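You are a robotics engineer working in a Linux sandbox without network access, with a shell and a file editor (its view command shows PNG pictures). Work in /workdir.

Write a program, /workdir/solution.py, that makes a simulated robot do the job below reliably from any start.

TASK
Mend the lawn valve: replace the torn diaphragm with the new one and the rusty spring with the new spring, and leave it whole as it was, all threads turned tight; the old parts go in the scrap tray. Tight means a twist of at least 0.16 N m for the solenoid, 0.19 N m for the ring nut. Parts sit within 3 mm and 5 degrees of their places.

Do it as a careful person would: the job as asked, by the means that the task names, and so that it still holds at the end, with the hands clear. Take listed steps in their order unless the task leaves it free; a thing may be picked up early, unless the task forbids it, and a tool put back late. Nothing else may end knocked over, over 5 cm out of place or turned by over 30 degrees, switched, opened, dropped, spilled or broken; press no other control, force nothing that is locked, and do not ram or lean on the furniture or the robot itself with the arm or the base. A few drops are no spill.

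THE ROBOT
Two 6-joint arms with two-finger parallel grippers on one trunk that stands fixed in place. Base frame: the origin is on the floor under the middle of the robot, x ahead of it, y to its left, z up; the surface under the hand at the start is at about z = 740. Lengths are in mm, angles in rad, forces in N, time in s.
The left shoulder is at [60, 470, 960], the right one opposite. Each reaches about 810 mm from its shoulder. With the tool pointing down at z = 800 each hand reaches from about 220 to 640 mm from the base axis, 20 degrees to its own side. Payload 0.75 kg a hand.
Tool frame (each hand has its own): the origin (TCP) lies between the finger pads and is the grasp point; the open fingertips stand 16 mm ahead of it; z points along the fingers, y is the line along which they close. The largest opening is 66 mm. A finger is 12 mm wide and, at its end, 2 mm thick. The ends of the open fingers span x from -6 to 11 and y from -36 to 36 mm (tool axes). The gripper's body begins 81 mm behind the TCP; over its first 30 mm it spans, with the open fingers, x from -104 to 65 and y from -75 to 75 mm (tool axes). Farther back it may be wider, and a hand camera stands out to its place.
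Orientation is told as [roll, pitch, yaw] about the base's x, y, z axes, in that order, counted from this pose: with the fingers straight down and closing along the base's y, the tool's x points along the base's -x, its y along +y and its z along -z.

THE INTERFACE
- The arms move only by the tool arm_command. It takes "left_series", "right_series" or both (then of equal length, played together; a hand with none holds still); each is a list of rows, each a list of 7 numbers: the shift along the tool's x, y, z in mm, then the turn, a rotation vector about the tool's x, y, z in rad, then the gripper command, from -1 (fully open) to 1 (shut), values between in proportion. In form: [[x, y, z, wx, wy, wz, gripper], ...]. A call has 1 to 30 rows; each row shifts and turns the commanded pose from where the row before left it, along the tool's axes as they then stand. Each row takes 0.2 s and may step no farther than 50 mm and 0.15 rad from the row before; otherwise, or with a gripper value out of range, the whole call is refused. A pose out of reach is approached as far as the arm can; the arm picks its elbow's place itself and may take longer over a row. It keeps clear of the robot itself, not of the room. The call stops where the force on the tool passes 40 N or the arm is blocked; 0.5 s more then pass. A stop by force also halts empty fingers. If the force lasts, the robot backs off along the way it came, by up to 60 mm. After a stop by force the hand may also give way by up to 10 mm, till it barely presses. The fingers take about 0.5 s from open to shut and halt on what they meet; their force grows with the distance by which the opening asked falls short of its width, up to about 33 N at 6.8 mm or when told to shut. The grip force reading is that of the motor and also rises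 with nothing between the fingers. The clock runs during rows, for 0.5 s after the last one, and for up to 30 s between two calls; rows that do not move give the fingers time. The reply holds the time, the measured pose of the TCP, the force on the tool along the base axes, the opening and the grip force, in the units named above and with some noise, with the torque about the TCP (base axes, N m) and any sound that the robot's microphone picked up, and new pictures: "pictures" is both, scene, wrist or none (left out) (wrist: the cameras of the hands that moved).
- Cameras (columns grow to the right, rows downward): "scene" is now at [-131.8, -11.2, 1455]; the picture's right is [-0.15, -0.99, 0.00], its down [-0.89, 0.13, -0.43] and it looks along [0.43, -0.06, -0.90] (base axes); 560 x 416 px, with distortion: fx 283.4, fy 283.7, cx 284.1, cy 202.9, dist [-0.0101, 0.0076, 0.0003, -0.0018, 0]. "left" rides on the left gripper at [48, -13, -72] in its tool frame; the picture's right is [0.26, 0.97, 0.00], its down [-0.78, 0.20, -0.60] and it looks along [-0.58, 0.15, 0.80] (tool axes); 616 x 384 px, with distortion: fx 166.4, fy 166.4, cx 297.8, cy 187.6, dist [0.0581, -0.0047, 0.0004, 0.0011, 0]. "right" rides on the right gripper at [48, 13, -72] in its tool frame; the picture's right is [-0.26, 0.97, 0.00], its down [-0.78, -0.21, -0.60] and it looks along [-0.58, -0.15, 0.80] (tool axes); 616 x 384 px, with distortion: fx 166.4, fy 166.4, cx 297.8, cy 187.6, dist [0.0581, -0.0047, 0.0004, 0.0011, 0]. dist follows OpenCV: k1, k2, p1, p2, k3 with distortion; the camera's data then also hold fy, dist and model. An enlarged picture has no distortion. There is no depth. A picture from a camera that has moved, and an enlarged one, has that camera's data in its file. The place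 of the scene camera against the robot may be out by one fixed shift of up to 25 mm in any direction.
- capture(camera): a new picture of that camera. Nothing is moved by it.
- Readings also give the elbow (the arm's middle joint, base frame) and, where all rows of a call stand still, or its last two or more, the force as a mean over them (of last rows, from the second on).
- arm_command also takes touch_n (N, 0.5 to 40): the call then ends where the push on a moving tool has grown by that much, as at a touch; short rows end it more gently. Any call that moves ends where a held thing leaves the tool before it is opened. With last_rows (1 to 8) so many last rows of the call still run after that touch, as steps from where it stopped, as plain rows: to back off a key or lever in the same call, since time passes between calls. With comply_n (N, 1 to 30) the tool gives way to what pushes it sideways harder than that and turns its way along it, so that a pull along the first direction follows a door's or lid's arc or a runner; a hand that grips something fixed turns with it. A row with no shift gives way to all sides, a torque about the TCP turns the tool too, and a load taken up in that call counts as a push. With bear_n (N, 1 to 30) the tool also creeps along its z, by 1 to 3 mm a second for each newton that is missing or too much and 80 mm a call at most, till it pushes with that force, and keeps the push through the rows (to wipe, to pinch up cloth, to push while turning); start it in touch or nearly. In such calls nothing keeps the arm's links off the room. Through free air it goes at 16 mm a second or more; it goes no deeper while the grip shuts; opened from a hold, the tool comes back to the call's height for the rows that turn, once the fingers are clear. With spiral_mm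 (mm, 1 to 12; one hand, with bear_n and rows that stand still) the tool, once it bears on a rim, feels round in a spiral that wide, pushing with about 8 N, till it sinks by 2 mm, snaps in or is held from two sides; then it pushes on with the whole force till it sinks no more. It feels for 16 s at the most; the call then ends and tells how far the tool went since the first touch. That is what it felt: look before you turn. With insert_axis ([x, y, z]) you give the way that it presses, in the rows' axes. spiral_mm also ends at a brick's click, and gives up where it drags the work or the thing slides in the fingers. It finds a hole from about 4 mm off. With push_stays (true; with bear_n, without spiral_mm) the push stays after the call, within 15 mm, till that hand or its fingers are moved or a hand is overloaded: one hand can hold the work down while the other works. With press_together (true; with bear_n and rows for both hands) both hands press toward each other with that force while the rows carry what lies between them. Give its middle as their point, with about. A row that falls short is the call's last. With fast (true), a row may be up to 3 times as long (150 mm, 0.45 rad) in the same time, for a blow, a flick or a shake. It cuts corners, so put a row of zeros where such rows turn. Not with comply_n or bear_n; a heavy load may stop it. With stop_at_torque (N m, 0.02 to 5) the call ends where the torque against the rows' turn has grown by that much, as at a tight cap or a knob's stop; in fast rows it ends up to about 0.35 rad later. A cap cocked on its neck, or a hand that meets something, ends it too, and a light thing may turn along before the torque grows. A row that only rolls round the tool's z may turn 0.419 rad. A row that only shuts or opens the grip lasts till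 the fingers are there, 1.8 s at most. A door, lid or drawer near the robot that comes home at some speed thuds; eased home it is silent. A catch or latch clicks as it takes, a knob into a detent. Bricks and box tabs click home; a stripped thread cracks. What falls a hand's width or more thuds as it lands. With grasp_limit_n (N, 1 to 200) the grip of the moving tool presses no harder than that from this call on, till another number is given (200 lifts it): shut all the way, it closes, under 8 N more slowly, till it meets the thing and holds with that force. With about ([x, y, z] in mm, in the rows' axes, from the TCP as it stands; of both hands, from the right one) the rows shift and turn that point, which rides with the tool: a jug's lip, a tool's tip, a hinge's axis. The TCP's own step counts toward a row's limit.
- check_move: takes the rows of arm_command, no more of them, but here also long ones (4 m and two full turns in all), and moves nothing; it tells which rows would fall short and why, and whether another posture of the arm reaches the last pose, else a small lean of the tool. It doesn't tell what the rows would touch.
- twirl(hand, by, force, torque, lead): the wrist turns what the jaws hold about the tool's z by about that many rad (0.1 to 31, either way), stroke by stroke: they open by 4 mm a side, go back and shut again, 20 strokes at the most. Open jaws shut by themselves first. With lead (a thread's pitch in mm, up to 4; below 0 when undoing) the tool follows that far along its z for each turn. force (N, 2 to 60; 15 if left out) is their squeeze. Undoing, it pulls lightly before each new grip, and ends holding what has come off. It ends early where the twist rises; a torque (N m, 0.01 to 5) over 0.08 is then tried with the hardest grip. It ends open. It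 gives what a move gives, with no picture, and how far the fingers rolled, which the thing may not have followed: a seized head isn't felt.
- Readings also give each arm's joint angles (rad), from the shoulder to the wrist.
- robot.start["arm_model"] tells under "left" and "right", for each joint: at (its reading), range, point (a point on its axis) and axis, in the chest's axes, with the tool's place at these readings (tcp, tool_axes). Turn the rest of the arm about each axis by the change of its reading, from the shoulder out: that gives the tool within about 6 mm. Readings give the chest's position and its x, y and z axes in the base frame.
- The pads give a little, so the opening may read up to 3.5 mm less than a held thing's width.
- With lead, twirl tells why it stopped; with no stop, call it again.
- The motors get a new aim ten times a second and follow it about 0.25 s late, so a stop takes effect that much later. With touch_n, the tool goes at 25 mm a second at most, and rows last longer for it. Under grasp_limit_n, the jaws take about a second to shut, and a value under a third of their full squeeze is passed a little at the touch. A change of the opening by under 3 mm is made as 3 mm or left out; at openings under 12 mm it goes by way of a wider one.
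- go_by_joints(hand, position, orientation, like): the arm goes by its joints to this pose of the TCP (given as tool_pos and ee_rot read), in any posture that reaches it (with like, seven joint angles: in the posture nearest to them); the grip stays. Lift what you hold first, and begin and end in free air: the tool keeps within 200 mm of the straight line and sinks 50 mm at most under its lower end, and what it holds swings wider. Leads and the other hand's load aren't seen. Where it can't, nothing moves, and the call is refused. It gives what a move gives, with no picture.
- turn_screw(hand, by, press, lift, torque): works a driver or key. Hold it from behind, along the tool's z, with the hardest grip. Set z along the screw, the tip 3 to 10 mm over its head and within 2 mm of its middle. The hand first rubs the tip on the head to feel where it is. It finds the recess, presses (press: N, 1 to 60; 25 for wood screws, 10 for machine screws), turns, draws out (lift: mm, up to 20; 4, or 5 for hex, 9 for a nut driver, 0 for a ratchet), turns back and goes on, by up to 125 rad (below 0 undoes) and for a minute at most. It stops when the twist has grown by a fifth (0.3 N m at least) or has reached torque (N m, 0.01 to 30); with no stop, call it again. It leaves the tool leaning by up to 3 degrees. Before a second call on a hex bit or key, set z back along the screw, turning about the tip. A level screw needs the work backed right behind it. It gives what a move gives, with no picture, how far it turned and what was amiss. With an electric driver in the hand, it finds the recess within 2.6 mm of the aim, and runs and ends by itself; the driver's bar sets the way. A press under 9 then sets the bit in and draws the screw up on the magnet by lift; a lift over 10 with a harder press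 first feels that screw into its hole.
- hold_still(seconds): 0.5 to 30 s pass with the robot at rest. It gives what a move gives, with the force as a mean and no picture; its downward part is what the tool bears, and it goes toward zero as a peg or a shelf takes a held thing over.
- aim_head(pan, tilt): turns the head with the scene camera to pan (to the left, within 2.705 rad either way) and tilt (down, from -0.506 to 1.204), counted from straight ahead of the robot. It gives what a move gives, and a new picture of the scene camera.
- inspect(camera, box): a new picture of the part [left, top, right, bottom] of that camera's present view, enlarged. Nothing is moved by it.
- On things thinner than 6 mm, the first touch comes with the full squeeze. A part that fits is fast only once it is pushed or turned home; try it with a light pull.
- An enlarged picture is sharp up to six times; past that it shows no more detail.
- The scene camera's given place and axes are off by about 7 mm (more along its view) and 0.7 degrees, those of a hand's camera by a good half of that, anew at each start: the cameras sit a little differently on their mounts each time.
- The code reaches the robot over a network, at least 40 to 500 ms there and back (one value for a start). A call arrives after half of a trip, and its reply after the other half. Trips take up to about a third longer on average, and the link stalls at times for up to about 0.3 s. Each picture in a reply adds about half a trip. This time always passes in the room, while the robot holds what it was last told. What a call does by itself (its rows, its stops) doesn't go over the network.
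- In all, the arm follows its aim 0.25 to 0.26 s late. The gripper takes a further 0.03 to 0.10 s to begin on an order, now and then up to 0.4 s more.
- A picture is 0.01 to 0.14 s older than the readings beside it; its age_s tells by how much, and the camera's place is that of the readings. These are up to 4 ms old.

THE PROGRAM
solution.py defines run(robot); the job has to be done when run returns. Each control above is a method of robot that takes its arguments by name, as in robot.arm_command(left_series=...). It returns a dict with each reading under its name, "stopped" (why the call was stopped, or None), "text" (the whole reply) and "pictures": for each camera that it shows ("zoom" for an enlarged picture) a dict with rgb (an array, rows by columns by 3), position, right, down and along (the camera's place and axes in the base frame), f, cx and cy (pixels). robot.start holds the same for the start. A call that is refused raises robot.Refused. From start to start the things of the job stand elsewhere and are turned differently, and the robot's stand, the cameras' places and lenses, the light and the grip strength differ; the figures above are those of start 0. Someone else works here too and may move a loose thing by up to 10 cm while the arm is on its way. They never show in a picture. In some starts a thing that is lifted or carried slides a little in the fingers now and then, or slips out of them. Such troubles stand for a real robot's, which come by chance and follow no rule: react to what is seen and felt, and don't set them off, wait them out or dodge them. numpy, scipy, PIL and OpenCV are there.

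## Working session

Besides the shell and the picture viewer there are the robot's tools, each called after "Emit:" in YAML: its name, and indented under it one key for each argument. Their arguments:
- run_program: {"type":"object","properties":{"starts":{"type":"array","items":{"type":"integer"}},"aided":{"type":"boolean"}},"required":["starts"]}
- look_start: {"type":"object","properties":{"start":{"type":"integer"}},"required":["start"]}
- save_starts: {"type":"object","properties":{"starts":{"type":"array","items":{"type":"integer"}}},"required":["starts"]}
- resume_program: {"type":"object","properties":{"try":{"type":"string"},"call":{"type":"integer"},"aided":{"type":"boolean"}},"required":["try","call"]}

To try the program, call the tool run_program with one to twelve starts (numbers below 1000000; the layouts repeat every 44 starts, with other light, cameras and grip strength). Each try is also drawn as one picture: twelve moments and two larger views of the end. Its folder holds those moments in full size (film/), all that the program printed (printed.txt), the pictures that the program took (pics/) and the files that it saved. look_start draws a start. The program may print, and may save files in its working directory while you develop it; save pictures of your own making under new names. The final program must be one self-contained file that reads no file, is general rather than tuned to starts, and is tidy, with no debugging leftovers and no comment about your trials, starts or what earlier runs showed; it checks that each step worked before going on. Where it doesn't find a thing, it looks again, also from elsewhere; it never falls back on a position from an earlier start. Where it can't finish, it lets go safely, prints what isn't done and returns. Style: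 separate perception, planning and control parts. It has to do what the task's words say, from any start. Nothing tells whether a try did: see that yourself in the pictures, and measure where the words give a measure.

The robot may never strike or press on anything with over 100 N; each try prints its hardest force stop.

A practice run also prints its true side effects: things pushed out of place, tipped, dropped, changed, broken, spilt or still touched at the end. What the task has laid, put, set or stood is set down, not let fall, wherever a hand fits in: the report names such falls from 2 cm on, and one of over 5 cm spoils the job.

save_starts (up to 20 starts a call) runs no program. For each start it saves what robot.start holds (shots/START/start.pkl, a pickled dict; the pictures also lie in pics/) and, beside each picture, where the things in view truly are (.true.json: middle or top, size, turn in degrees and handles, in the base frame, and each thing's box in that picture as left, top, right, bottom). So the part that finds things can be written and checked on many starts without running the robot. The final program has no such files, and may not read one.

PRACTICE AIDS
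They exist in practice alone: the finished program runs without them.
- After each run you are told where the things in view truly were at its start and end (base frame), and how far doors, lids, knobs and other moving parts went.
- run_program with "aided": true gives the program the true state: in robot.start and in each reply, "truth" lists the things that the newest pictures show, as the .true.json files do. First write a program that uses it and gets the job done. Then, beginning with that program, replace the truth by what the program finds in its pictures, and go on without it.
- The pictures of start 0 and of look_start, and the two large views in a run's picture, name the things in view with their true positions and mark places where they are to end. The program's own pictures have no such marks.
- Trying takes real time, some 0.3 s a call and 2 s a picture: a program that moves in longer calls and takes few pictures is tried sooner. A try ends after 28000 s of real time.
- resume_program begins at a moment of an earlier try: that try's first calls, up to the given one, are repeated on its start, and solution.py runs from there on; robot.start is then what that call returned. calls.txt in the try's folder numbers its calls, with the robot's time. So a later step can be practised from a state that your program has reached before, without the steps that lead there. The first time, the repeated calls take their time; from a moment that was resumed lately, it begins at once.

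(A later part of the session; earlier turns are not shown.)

View /tmp/m.png

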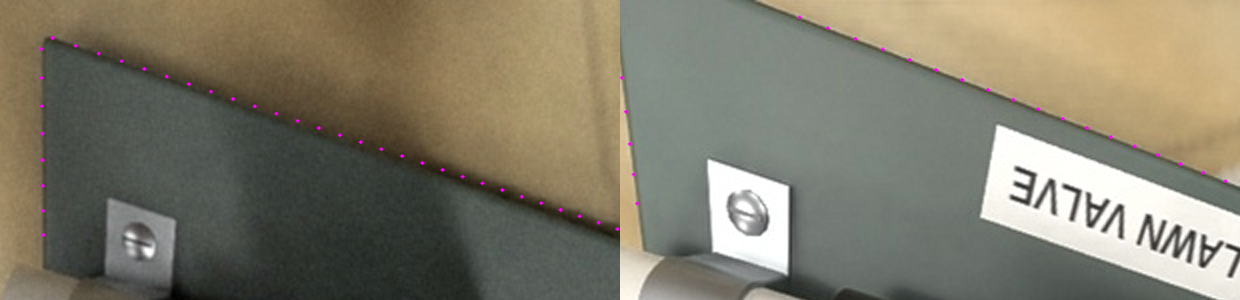

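```bash
cd /workdir && wc -l src/*.py dev/*.py && cat build.sh && cat dev/r0.py
```

```text
   113 src/a_geometry.py
   251 src/b_fit.py
   162 src/c_shapes.py
   164 src/d_find.py
   392 src/e_control.py
   172 src/f_plan.py
   618 src/g_job.py
    13 dev/an1.py
    10 dev/an10.py
    19 dev/an11.py
    11 dev/an12.py
    29 dev/an13.py
    15 dev/an14.py
    11 dev/an15.py
    10 dev/an16.py
    10 dev/an17.py
    51 dev/an2.py
     9 dev/an3.py
    35 dev/an4.py
    38 dev/an5.py
    25 dev/an6.py
     7 dev/an7.py
    10 dev/an8.py
    16 dev/an9.py
    42 dev/base.py
   122 dev/dbg.py
    21 dev/e1.py
    11 dev/e10.py
    24 dev/e11.py
    23 dev/e12.py
    17 dev/e13.py
     8 dev/e14.py
    19 dev/e2.py
    15 dev/e3.py
    27 dev/e4.py
    20 dev/e5.py
    21 dev/e6.py
    30 dev/e7.py
    23 dev/e8.py
    25 dev/e9.py
   495 dev/g_job_030.py
    23 dev/kin.py
    61 dev/lib.py
    21 dev/off.py
     2 dev/r0.py
     6 dev/sub.py
    14 dev/t1.py
    19 dev/t2.py
    15 dev/viz.py
  3295 total
#!/bin/bash
cd /workdir; cat src/*.py dev/dbg.py "$@" > solution.py; python3 -m py_compile solution.py
def run(robot):
    play(fresh(robot))
```

```bash
cd /workdir && cat src/a_geometry.py src/b_fit.py
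```

```text
"""Mend a lawn valve: swap its diaphragm and spring, close it tight, scrap the old parts."""
import copy
from collections import namedtuple
from functools import partial

import cv2
import numpy as np
from scipy.spatial.transform import Rotation

# ======================================================================== geometry
# Lengths are in mm, angles in rad.

UP = np.array([0.0, 0.0, 1.0])
TOOL_DOWN = np.diag([-1.0, 1.0, -1.0])


def turn(vector):
    return Rotation.from_rotvec(vector).as_matrix()


def turn_vector(matrix):
    return Rotation.from_matrix(matrix).as_rotvec()


def unit(v):
    v = np.asarray(v, float)
    return v / np.maximum(np.linalg.norm(v, axis=-1, keepdims=True), 1e-12)


def norm(v):
    return float(np.linalg.norm(v))


def angle_between(a, b):
    return float(np.arccos(np.clip(unit(a) @ unit(b), -1, 1)))


def swing(a, b):
    """The smallest rotation that takes direction a to direction b."""
    return turn(unit(np.cross(a, b)) * angle_between(a, b))


def wrap(angle, period=2 * np.pi):
    return (angle + period / 2) % period - period / 2


def heading(angle):
    return np.array([np.cos(angle), np.sin(angle), 0.0])


def pointing_down(yaw):
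    return turn(UP * yaw) @ TOOL_DOWN


def ramp(value, start, end):
    return np.clip((value - start) / (end - start), 0, 1)


def corners(middle, half):
    return middle + np.array([[x, y, z] for x in (-1, 1) for y in (-1, 1) for z in (-1, 1)]) * half


def at_height(place, z):
    return np.array([place[0], place[1], z], float)


def apart(a, b):
    """Distance on the level."""
    return np.linalg.norm((np.asarray(a) - b)[..., :2], axis=-1)


def tipped(tilt, toward):
    """Axes whose z leans toward a heading and whose y stays level."""
    return turn(UP * toward) @ turn([0, tilt, 0])


class Pose:
    """A place p with axes R (columns)."""

    def __init__(self, p, R=None):
        self.p = np.array(p, float)
        self.R = np.eye(3) if R is None else np.array(R, float)

    def __matmul__(self, other):
        return Pose(self.at(other.p), self.R @ other.R)

    def at(self, points):
        return np.asarray(points, float) @ self.R.T + self.p

    def local(self, points):
        return (np.asarray(points, float) - self.p) @ self.R

    def inverse(self):
        return Pose(-self.p @ self.R, self.R.T)

    def shifted(self, by):
        return Pose(self.p + by, self.R)

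    @property
    def axis(self):
        return self.R[:, 2]

    @property
    def yaw(self):
        return float(np.arctan2(self.R[1, 0], self.R[0, 0]))

    @property
    def tilt(self):
        return angle_between(self.axis, UP)


def upright(pose):
    return Pose(pose.p, turn(UP * pose.yaw))


# ======================================================================== perception: pictures and edge fitting

# Colour weights whose sum falls where an edge is crossed outward; ANY takes whatever contrast there is.
RED = (1.0, -0.5, -0.5)
GREEN = (-0.5, 1.0, -0.5)
BLUE = (-0.5, -0.5, 1.0)
DARK = (-0.4, -0.4, -0.2)
LIGHT = (0.3, 0.4, 0.3)
NOT_WOOD = (-0.9, -0.3, 0.6)
ANY = (0.0, 0.0, 0.0)

Edges = namedtuple('Edges', 'points tangents outward cues')
Fit = namedtuple('Fit', 'pose share count')


class View:
    """A picture with its camera's pose (axes: right, down, along) and the things known to block its sight."""

    def __init__(self, picture, camera=None):
        self.rgb = np.ascontiguousarray(picture['rgb'])
        self.smooth = cv2.GaussianBlur(self.rgb.astype(np.float32), (0, 0), 0.9)
        self.camera = camera or camera_pose(picture)
        self.f = picture['f']
        self.matrix = np.array([[self.f, 0, picture['cx']], [0, picture.get('fy', self.f), picture['cy']], [0, 0, 1.0]])
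        self.dist = np.array(picture.get('dist', np.zeros(5)), float)
        self.size = np.array(self.rgb.shape[1::-1])
        self.blockers = []

    def in_axes_of(self, pose):
        view, back = copy.copy(self), pose.inverse()
        view.camera, view.blockers = back @ self.camera, [hull.placed(back) for hull in self.blockers]
        return view

    def wires(self, place):
        """The view, showing light wherever it has the fine stripes that a coil of bright wire at this place makes."""
        scale = min(float(self.pixels_per_mm(place)), 20.0)
        grey = np.log(cv2.GaussianBlur(self.rgb.astype(np.float32).mean(2), (0, 0), max(0.7, 0.15 * scale)) + 15)
        slope = np.hypot(cv2.Sobel(grey, -1, 1, 0), cv2.Sobel(grey, -1, 0, 1)) * scale / 8
        slope = cv2.morphologyEx(slope, cv2.MORPH_CLOSE, disc(scale))
        slope = cv2.morphologyEx(slope, cv2.MORPH_OPEN, disc(1.25 * scale))
        view = copy.copy(self)
        view.smooth = cv2.GaussianBlur(np.dstack([255 * np.tanh((slope / 0.28) ** 2)] * 3), (0, 0), 1.2)
        return view

    def project(self, points):
        local = self.camera.local(points)
        xy = local[..., :2] / np.maximum(local[..., 2:], 1e-3)
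        if self.dist.any():
            k1, k2, p1, p2, _ = self.dist
            x, y = xy[..., 0], xy[..., 1]
            r2 = np.minimum(x * x + y * y, 6.0)
            gain = 1 + k1 * r2 + k2 * r2 * r2
            xy = np.stack([x * gain + 2 * p1 * x * y + p2 * (r2 + 2 * x * x),
                           y * gain + 2 * p2 * x * y + p1 * (r2 + 2 * y * y)], -1)
        return xy * self.matrix[[0, 1], [0, 1]] + self.matrix[:2, 2]

    def pixels_per_mm(self, points):
        return self.f / np.maximum(self.camera.local(points)[..., 2], 1.0)

    def sees(self, points, border=3):
        pixels = self.project(points)
        clear = (pixels > border).all(-1) & (pixels < self.size - 1 - border).all(-1)
        clear &= self.camera.local(points)[..., 2] > 10
        for blocker in self.blockers:
            clear &= ~blocker.hides(self.camera.p, points)
        return clear

    def sample(self, pixels, image=None):
        flat = np.asarray(pixels, np.float32).reshape(-1, 2)
        padded = np.resize(flat, ((len(flat) + 255) // 256, 256, 2))
        values = cv2.remap(self.smooth if image is None else image, padded, None, cv2.INTER_LINEAR,
                           borderMode=cv2.BORDER_REPLICATE)
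        tail = values.shape[2:]
        return values.reshape((-1,) + tail)[:len(flat)].reshape(np.shape(pixels)[:-1] + tail)


def disc(radius):
    return cv2.getStructuringElement(cv2.MORPH_ELLIPSE, (2 * max(int(radius), 1) + 1,) * 2)


def camera_pose(picture):
    u, _, v = np.linalg.svd(np.array([picture['right'], picture['down'], picture['along']], float).T)
    return Pose(picture['position'], u @ v)


class Hull:
    """A convex body, n . x <= d for each face, that hides what lies behind it."""

    def __init__(self, normals, offsets):
        self.normals, self.offsets = np.array(normals, float), np.array(offsets, float)

    def placed(self, pose):
        normals = self.normals @ pose.R.T
        return Hull(normals, self.offsets + normals @ pose.p)

    def gap(self, points):
        return float((points @ self.normals.T - self.offsets).max(-1).min())

    def hides(self, eye, points):
        rate = (np.asarray(points) - eye) @ self.normals.T
        rate = np.where(np.abs(rate) < 1e-9, 1e-9, rate)
        cut = (self.offsets - self.normals @ eye) / rate
        enter = np.where(rate < 0, cut, 0).max(-1).clip(min=0)
        leave = np.where(rate > 0, cut, 1).min(-1).clip(max=1)
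        return enter < leave


def drum(radius, low, high):
    sides = [heading(a) for a in np.arange(20) * np.pi / 10]
    return Hull(sides + [UP, -UP], [radius] * 20 + [high, -low])


def block(low, high):
    return Hull(np.vstack([np.eye(3), -np.eye(3)]), np.r_[high, -np.array(low, float)])


def line_edge(a, b, outward, cue, count):
    a, b = np.array(a, float), np.array(b, float)
    points = a + np.outer((np.arange(count) + 0.5) / count, b - a)
    return Edges(points, *(np.tile(v, (count, 1)) for v in (unit(b - a), np.array(outward, float), cue)))


def ring_edge(radius, z, cue, count=48, eye=None, side=0):
    """A level circle; side 1 keeps the half of it that a drum of this radius turns to the eye, -1 the other half."""
    angles = (np.arange(count) + 0.5) * 2 * np.pi / count
    radial = np.stack([np.cos(angles), np.sin(angles), 0 * angles], 1)
    if side:
        radial = radial[side * (radial @ eye - radius) > 0]
    return Edges(radial * radius + UP * z, np.cross(UP, radial), radial, np.tile(cue, (len(radial), 1)))


def wall_edges(radius, low, high, cue, eye, count=8):
    """The two outlines of an upright drum."""
    spread = np.arccos(min(radius / max(norm(eye[:2]), 1e-6), 1.0))
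    if spread < 0.3:
        return []
    sides = [heading(np.arctan2(eye[1], eye[0]) + s * spread) for s in (-1, 1)]
    return [line_edge(n * radius + UP * low, n * radius + UP * high, n, cue, count) for n in sides]


def drum_edges(radius, low, high, cue, eye, count=48):
    """The outline of an upright drum."""
    pieces = wall_edges(radius, low, high, cue, eye, count // 6)
    for z, end in ((low, -1), (high, 1)):
        ring = ring_edge(radius, z, cue, count, eye, -1 if end * (eye[2] - z) > 0 else 1)
        pieces.append(ring._replace(outward=ring.outward + end * UP))
    return pieces


def joined(pieces, eye, hulls=()):
    """Edge pieces as one set, without the points that the given bodies hide."""
    edges = Edges(*(np.concatenate(column) for column in zip(*pieces)))
    keep = np.ones(len(edges.points), bool)
    for hull in hulls:
        keep &= ~hull.hides(eye, edges.points)
    return Edges(*(column[keep] for column in edges))


def trace(view, shape, pose):
    """The shape's visible edge points (in its own axes) with their pixels, outward picture normals and cues."""
    edges = shape(pose.local(view.camera.p))
    edges = Edges(*(column[view.sees(pose.at(edges.points))] for column in edges))
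    pixels = view.project(pose.at(edges.points))
    along = unit(view.project(pose.at(edges.points + 0.1 * edges.tangents)) - pixels)
    normals = np.stack([along[:, 1], -along[:, 0]], 1)
    outward = view.project(pose.at(edges.points + 0.1 * edges.outward)) - pixels
    normals *= np.where((normals * outward).sum(1) < 0, -1, 1)[:, None]
    return edges.points, pixels, normals, edges.cues


def contrast(step, cues):
    """How well a colour step (inside minus outside) answers its cue."""
    signed = (step * cues).sum(-1)
    return np.where(np.any(cues != 0, -1), signed, 0.6 * np.linalg.norm(step, axis=-1))


def find_edges(view, pixels, normals, cues, reach):
    """For each point, the offset along its normal (within reach, px) of the best edge, and that edge's strength."""
    half = int(np.ceil(reach.max())) + 2
    offsets = np.arange(-half, half + 1.0)
    line = pixels[:, None] + offsets[:, None] * normals[:, None]
    beside = 1.2 * normals[:, None, ::-1] * [1, -1]
    profile = (view.sample(line) + view.sample(line + beside) + view.sample(line - beside)) / 3
    strength = contrast(profile[:, :-2] - profile[:, 2:], cues[:, None])
    before, here, after = strength[:, :-2], strength[:, 1:-1], strength[:, 2:]
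    offsets = offsets[2:-2]
    peak = (here >= before) & (here > after) & (here > 0) & (np.abs(offsets) <= reach[:, None])
    score = np.where(peak, np.sqrt(here.clip(min=0)) * np.exp(-0.7 * (offsets / reach[:, None]) ** 2), 0)
    rows, best = np.arange(len(pixels)), score.argmax(1)
    bend = (before - 2 * here + after)[rows, best].clip(max=-1e-6)
    fine = (0.5 * (before - after)[rows, best] / bend).clip(-0.5, 0.5)
    return offsets[best] + fine, np.where(score[rows, best] > 0, here[rows, best], 0)


def slide(view, shape, pose, reach):
    """The pose moved across the line of sight, by up to reach, to where the shape's edges have most contrast."""
    points, pixels, normals, cues = trace(view, shape, pose)
    if len(points) < 8:
        return pose
    middle = pose.at(points.mean(0))
    scale = float(view.pixels_per_mm(middle))
    stride = max(1.5, reach * scale / 14)
    grid = np.arange(-14, 15)[np.abs(np.arange(-14, 15)) * stride <= reach * scale + 1] * stride
    shifts = np.stack(np.meshgrid(grid, grid), -1).reshape(-1, 2)
    image = cv2.GaussianBlur(view.smooth, (0, 0), 0.5 * stride)
    moved = pixels + shifts[:, None]
    step = view.sample(moved - stride * normals, image) - view.sample(moved + stride * normals, image)
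    score = np.tanh(contrast(step, cues) / 40).mean(1)
    best = shifts[np.argmax(score - 0.03 * np.linalg.norm(shifts, axis=1) / (reach * scale))]
    return pose.shifted(view.camera.R[:, :2] @ best / scale)


def fit(views, shape, pose, windows, shift=10.0, lean=0.1, spin=1e-4):
    """Fit a shape's pose to the edges in some pictures, searching within each of the windows (mm) in turn.

    shift, lean and spin tell how well the given pose is known. The share is that of edge points which agree."""
    prior = 1 / np.r_[np.broadcast_to(shift, 3), np.broadcast_to(lean, 2), spin]
    first, state = pose, np.zeros(6)

    def moved(s):
        return Pose(first.p + s[:3], first.R @ turn(s[3:]))

    def misses(s):
        at = moved(s).at
        return np.concatenate([((view.project(at(points)) - found) * normals).sum(1) for view, points, found, normals in sights])

    share, count = 0.0, 0
    for window in windows:
        sights, measures = [], []
        for view in views:
            points, pixels, normals, cues = trace(view, shape, moved(state))
            if len(points) >= 8:
                scale = view.pixels_per_mm(moved(state).at(points))
                reach = (window * scale).clip(2.5, 60)
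                offset, strength = find_edges(view, pixels, normals, cues, reach)
                sights.append((view, points, pixels + offset[:, None] * normals, normals))
                measures.append([scale, reach, (strength / 12).clip(0, 1) * (strength > 3)])
        if not sights:
            return Fit(moved(state), 0.0, 0)
        scale, reach, trust = np.hstack(measures)
        for spread in (1.0, 0.6, 0.35, 0.2, 0.2):
            miss = misses(state)
            slope = np.stack([(misses(state + d) - miss) / d.sum() for d in np.diag([0.01] * 3 + [1e-4] * 3)], 1)
            weight = trust / (1 + (miss / np.maximum(spread * reach, 0.7)) ** 2) ** 2
            normal = slope.T @ (slope * weight[:, None]) + np.diag(prior ** 2)
            state = state - np.linalg.solve(normal, slope.T @ (weight * miss) + prior ** 2 * state)
        agree = (np.abs(misses(state)) < np.maximum(1.2, max(0.5, 0.65 * window) * scale)) & (trust > 0)
        share, count = float(agree.mean()), len(agree)
    return Fit(moved(state), share, count)
```

```bash
cd /workdir && cat src/c_shapes.py src/d_find.py
```

```text
# ======================================================================== perception: what the things look like
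# Each shape maps the eye's place, in the thing's own axes (origin: middle of its foot, z up), to the edges it shows.

FINGER_MIDDLE = 2.6      # the fingertips' middle along the tool's x
FINGER_END = 16.0
OPEN = 66.0


def finger_shape(width):
    def shape(eye):
        pieces = []
        for s in (-1, 1):
            def at(x, y, back):
                return [FINGER_MIDDLE + x, s * (width / 2 + y), FINGER_END - back]
            pieces += [line_edge(at(-4.6, -0.1, 0), at(4.0, -0.1, 0), [0, -0.3 * s, 1], DARK, 12),
                       line_edge(at(-5.44, 0.0, 1), at(-13.24, 2.19, 24), [-1, 0, 0], DARK, 14),
                       line_edge(at(5.22, 2.57, 2), at(9.82, 12.14, 24), [0.3, s, 0], DARK, 14)]
        return joined(pieces, eye)
    return shape


def finger_hulls(width, margin=0.8):
    hulls = []
    for s in (-1, 1):
        normals = unit([[0, 0, 1], [0, -s, -0.095], [0, s, 0.45], [1, 0, 0.26], [-1, 0, 0.34], [0, 0, -1]])
        points = np.array([[0, 0, 0], [0, s * width / 2, 0], [0, s * (width / 2 + 1.7), 0],
                           [5, 0, 0], [-5.1, 0, 0], [0, 0, -100]]) + [FINGER_MIDDLE, 0, FINGER_END]
        hulls.append(Hull(normals, (normals * points).sum(1) + margin))
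    return hulls


PLATE = np.array([100.0, 55.0, 8.0])     # half length, half width, thickness
TRAY = np.array([75.0, 55.0, 28.0])
TRAY_FLOOR = 4.0
VALVE_HEIGHT = 137.0
PIPE_HULL = block([-102, -17, 0], [102, 17, 48])
BODY_HULLS = [drum(27, 0, 70), PIPE_HULL]
TOP_HULLS = [drum(31, 58, 80), drum(20, 78, 101), drum(14.5, 97, 133)]


def plate_edges(eye, which):
    ends = np.array([[1, 1, 0], [-1, 1, 0], [-1, -1, 0], [1, -1, 0]]) * PLATE
    pieces = []
    for a, b in zip(ends[which], np.roll(ends, -1, 0)[which]):
        outward = unit(a + b)
        level = UP * (0 if outward @ (eye - a) > 0 else PLATE[2])
        pieces.append(line_edge(a + level, b + level, outward, NOT_WOOD, int(norm(a - b) / 5)))
    return joined(pieces, eye, BODY_HULLS + TOP_HULLS)


plate_shape, plate_sides, plate_ends = (partial(plate_edges, which=which) for which in ([0, 1, 2, 3], [0, 2], [1, 3]))


def cap_shape(eye):
    """The solenoid's red cap, in the axes of the valve."""
    return joined(drum_edges(8.4, VALVE_HEIGHT - 3, VALVE_HEIGHT, RED, eye, 36), eye)


def whole_valve_shape(eye):
    return joined([plate_shape(eye), cap_shape(eye)], eye)


def stem_shape(cue):
    return lambda eye: joined(drum_edges(7.1, 4, 17.5, cue, eye, 36), eye, [drum(22, 0, 2.5)])


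def diaphragm_shape(stem_cue):
    def shape(eye):
        brim = joined(drum_edges(22, 0.5, 2.5, DARK, eye, 64), eye, [drum(8, 4, 19)])
        return joined([brim, stem_shape(stem_cue)(eye)], eye)
    return shape


def spring_shape(cue):
    return lambda eye: joined(drum_edges(9.6, 0.8, 22.2, cue, eye), eye)


def bonnet_shape(eye):
    """What shows of the bonnet and its solenoid while the ring nut rides on it."""
    dome = joined([ring_edge(19.75, 26, GREEN, 72)], eye, [drum(14.5, 38, 69)])
    neck = ring_edge(13.5, 39.5, -np.array(GREEN), 48, eye, 1)
    return joined([dome, neck] + drum_edges(8.4, 70, 73, RED, eye, 36), eye)


def squashed(shape, factor):
    def narrower(eye):
        edges = shape(eye / [1, factor, 1])
        return edges._replace(points=edges.points * [1, factor, 1], tangents=edges.tangents * [1, factor, 1])
    return narrower


def shares(rgb):
    """The red, green and blue share of each pixel's light."""
    return np.moveaxis(rgb / (rgb.sum(-1, keepdims=True) + 30), -1, 0)


def blue(rgb):
    r, g, b = shares(rgb)
    return ramp(b - np.maximum(r, g), 0.05, 0.15)


def green(rgb):
    r, g, b = shares(rgb)
    return ramp(g - np.maximum(r, b), 0.03, 0.09)


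def red(rgb):
    r, g, b = shares(rgb)
    return ramp(r - g - 1.5 * np.abs(g - b), 0.04, 0.1)


def rust(rgb):
    r, g, b = shares(rgb)
    redness = r - g - np.abs(g - b)
    return ramp(redness, 0.03, 0.08) * ramp(redness, 0.25, 0.18)


def warm(rgb):
    r, _, b = shares(rgb)
    return ramp(r - b, 0.03, 0.07)


def grey(rgb):
    """Much less warm than the wood in the picture, and not merely blown out."""
    r, _, b = shares(rgb)
    wood = max(np.percentile(r - b, 80), 0.05)
    return ramp(r - b, 0.75 * wood, 0.45 * wood) * ramp(rgb.max(-1), 250, 235)


def wood_hue(rgb):
    """From 0 for yellow to 1 for red, where the colour is one that wood has; else nan."""
    r, g, b = shares(rgb)
    hue = (r - g) / np.maximum(r - b, 0.01)
    return np.where((r - b > 0.06) & (hue > 0.05) & (hue < 0.7) & (rgb.sum(-1) > 150), hue, np.nan)


# tint: picks out its colour, within patch mm; pinch: the height at which it is gripped; width: what the grip then reads;
# opening, force: of the fingers for it; seat, entry: its foot's height in the valve, and where it first meets the valve;
# tilts: how else than upright it can lie.
Part = namedtuple('Part', 'name shape tint patch radius height pinch width opening force seat entry tilts')

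NUT = Part('ring nut', None, grey, 30, 30, 20, 9, 58.3, OPEN, 30, 60, 101, ())
BONNET = Part('bonnet', bonnet_shape, green, 20, 30, 73, 45, 26.6, 48, 30, 64, 74, ())
OLD_SPRING = Part('rusty spring', spring_shape(DARK), rust, 10, 9.6, 23, 13, 18.9, 36, 12, 64, 79, (np.pi / 2,))
NEW_SPRING = OLD_SPRING._replace(name='new spring', shape=spring_shape(LIGHT), tint=grey)
OLD_DIAPHRAGM = Part('torn diaphragm', diaphragm_shape(LIGHT), grey, 22, 22, 19, 12.5, 11.3, 28, 12, 60, 70, (0.35,))
NEW_DIAPHRAGM = OLD_DIAPHRAGM._replace(name='new diaphragm', shape=diaphragm_shape(BLUE), tint=blue, patch=8)
SPRINGS = (OLD_SPRING, NEW_SPRING)
DIAPHRAGMS = (OLD_DIAPHRAGM, NEW_DIAPHRAGM)
SPARES = (NEW_DIAPHRAGM, NEW_SPRING)
SCRAP = (OLD_DIAPHRAGM, OLD_SPRING)
STEMS = {OLD_DIAPHRAGM: stem_shape(LIGHT), NEW_DIAPHRAGM: stem_shape(BLUE)}     # all that shows of them in the valve
STEM_WIDTH = 14.2
NUT_PITCH = 3.0
NUT_THREAD = 19.7      # how far the nut turns from the start of its thread to its seat


def hulls_of(part, pose):
    drums = [(30, -4, 20), (20, 0, 39), (14.5, 0, 73)] if part is BONNET else [(part.radius, 0, part.height)]
    return [drum(*size).placed(pose) for size in drums]


# ======================================================================== perception: finding things

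class Chart:
    """A grid over the part of the bench that the arms can get at, onto which pictures are laid flat."""

    def __init__(self, level, cell):
        self.cell = cell
        x, y = np.meshgrid(np.arange(120, 760, cell), np.arange(-760, 760, cell), indexing='ij')
        self.points = np.stack([x, y, np.full(x.shape, level)], -1).astype(float)

    def seen(self, view):
        return view.sees(self.points) & (view.pixels_per_mm(self.points) > 0.2)

    def lay(self, view, tint, unseen=0.0):
        seen = self.seen(view)
        layer = np.full(seen.shape, unseen, np.float32)
        if seen.any():
            layer[seen] = view.sample(view.project(self.points[seen]), tint(view.smooth).astype(np.float32))
        return layer

    def offsets(self, reach):
        steps = np.arange(-int(reach / self.cell), int(reach / self.cell) + 1) * self.cell
        return np.meshgrid(steps, steps, indexing='ij')

    @staticmethod
    def stands_out(layer, inside, around):
        kernel = inside / inside.sum() - around / around.sum()
        return cv2.filter2D(layer, -1, kernel.astype(np.float32), borderType=cv2.BORDER_REPLICATE)

    def peaks(self, score, least, spacing):
        """Cells of the score's local maxima, best first."""
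        cells = np.argwhere((score >= cv2.dilate(score, disc(spacing / self.cell))) & (score > least))
        return sorted(map(tuple, cells), key=lambda cell: -score[cell])


def oblongs(view, tint, size, level):
    """Likely poses of a flat oblong of this half length, half width and height, best first."""
    chart = Chart(level + size[2], 4.0)
    layer = chart.lay(view, tint, unseen=0.4)
    x, y = chart.offsets(norm(size[:2]) + 45)
    yaws, scores = np.arange(24) * np.pi / 24, []
    for c, s in zip(np.cos(yaws), np.sin(yaws)):
        outside = np.maximum(np.abs(c * x + s * y) - size[0], np.abs(c * y - s * x) - size[1])
        scores.append(chart.stands_out(layer, outside < 0, (outside > 4) & (outside < 30)))
    return [Pose(at_height(chart.points[cell], level), turn(UP * yaws[np.argmax([s[cell] for s in scores])]))
            for cell in chart.peaks(np.max(scores, 0), 0.3, 50)]


def patches(views, part, level):
    """Places on a level where a patch of the part's colour and size stands out, best first."""
    chart = Chart(level + min(part.height / 2, 12), 2.0)
    radius = np.hypot(*chart.offsets(part.patch + 22))
    score = np.max([chart.stands_out(chart.lay(view, part.tint, 0.3), radius < 0.85 * part.patch, radius > part.patch + 8)
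                    for view in views], 0)
    return [at_height(chart.points[cell], level) for cell in chart.peaks(score, 0.15, part.patch + 8)]


def best_of(fits):
    return max(fits, key=lambda found: found.share)


def fit_fingers(view, tool, width):
    """The tool's pose as its own camera sees it, which may sit a centimetre off its place on the mount."""
    shape = finger_shape(width)
    starts = [slide(view, shape, tool.shifted(view.camera.axis * depth), 12) for depth in (0, -7, 7, -14, 14)]
    return best_of(fit([view], shape, start, (5, 3, 2, 1, 0.6), 5.0, 0.007, 0.007) for start in starts)


def borne_out(view, found, *pieces):
    """A fit, with its share cut down where one of these pieces of its shape is out of sight or does not agree."""
    least = min(fit([view], piece, found.pose, (1.5,), 1e-3, 1e-5, 1e-5).share for piece in pieces)
    return found._replace(share=min(found.share, 1.4 * least))


def fit_whole_valve(view, guess):
    """The pose of the closed valve, from a camera whose own pose is but roughly known."""
    fits = []
    for start in (guess, slide(view, plate_shape, guess, 35)):
        plate = fit([view], plate_shape, start, (12, 6, 3), 20, 0.03, 0.1).pose
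        cap = slide(view, cap_shape, plate, 35).at(UP * VALVE_HEIGHT)
        start = Pose(plate.p, swing(plate.axis, cap - plate.p) @ plate.R)
        found = fit([view], whole_valve_shape, start, (9, 5, 3, 1.5, 1.5), 20, 0.1, 0.1)
        fits.append(borne_out(view, found, plate_sides, plate_ends, cap_shape))
    return best_of(fits)


def fit_plate(view, guess, reach):
    """Where the valve stands on its known level."""
    sight = slide(view, plate_shape, guess, reach).p - view.camera.p
    start = Pose(view.camera.p + sight * (guess.p - view.camera.p)[2] / sight[2], guess.R)
    found = fit([view], plate_shape, start, (max(reach / 2, 4), 4, 2, 1.5), (20, 20, 0.01), 1e-4, 0.2)
    return borne_out(view, found, plate_sides, plate_ends)


def middle_of(part, pose):
    return pose.at(UP * part.height / 2)


def lowest(part, pose):
    return min(pose.p[2], pose.at(UP * part.height)[2]) - part.radius * np.sin(pose.tilt)


def grounded(view, part, pose, level):
    """A pose seen in one picture, moved along the line of sight till the part rests on the bench or on a board."""
    sight, height = pose.p - view.camera.p, lowest(part, pose) - level
    return pose.shifted(sight * (np.clip(height, 0, 9) - height) / sight[2])


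def suited(views, part, pose):
    return [view.wires(middle_of(part, pose)) if part is NEW_SPRING else view for view in views]


def coil_likeness(view, middle):
    """Near 1 where a bright coil lies clear on wood, near 0 on other things."""
    ring = np.array([view.camera.R @ heading(a) for a in np.arange(24) * np.pi / 12])
    inside, around = (view.project(middle + np.vstack([a * ring, b * ring])) for a, b in ((3, 7), (20, 26)))
    wires = view.wires(middle)
    return (wires.sample(inside).mean() - wires.sample(around).mean()) / 255 * warm(view.sample(around)).mean()


def fit_part(views, part, guess, reach):
    """The pose of a part that lies within reach of a guess: as guessed, upright, or in any way that it can lie."""
    views, middle = suited(views, part, guess), middle_of(part, guess)
    others = [tipped(tilt, toward) for tilt in part.tilts for toward in np.arange(7) * 2 * np.pi / 7]
    best = Fit(guess, 0.0, 0)
    for attitude in [guess.R] + [np.eye(3)] * (guess.tilt > 0.05) + others:
        start = slide(views[0], part.shape, Pose(middle - attitude[:, 2] * part.height / 2, attitude), reach)
        found = fit(views, part.shape, start, (4, 2, 1.2, 0.8), 6.0, 0.15)
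        if found.pose.tilt < 0.1:
            found = fit(views, part.shape, Pose(middle_of(part, found.pose) - UP * part.height / 2), (1.5, 0.8), 6.0, 0.01)
        if found.count >= 25 and found.share > best.share + (0.06 if best.pose.tilt < 0.1 else 0):
            best = found
        if best.share > 0.85:
            break
    return best


def is_convincing(view, part, found):
    if part is NEW_SPRING:
        return found.share > 0.35 and coil_likeness(view, middle_of(part, found.pose)) > 0.35
    return found.share > 0.62


def fit_seated(views, part, seat):
    """A part's pose near its seat in the valve; the share is zero unless it is in that seat."""
    found = fit(suited(views, part, seat), STEMS.get(part, part.shape), seat, (4, 2, 0.8), 4.0, 0.01)
    miss = middle_of(part, found.pose) - middle_of(part, seat)
    return found if norm(miss[:2]) < 2.7 and abs(miss[2]) < 2.7 else found._replace(share=0.0)


def fit_held(view, part, held, width):
    """A held part's pose in the tool's axes, near where it was last; the fingers keep it midway between them."""
    view, = suited([view.in_axes_of(view.tool)], part, held)
    shape = squashed(part.shape, (width + 0.9) / STEM_WIDTH) if part in DIAPHRAGMS else part.shape
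    found = fit([view], shape, held, (2.5, 1.5, 0.8), (1.5, 0.3, 1.0), (0.01, 0.04))
    if found.share < 0.7:
        for tilt in (0, -0.2, 0.2):
            start = held @ Pose(UP * part.pinch) @ Pose(np.zeros(3), turn([0, tilt, 0])) @ Pose(-UP * part.pinch)
            other = fit([view], shape, slide(view, shape, start, 10), (4, 2, 1.2, 0.8), (4, 1, 4), (0.02, 0.2))
            if other.share > max(found.share + 0.15, 0.62) and abs(other.pose.at(UP * part.pinch)[1]) < 1.5:
                found = other
    return found
```

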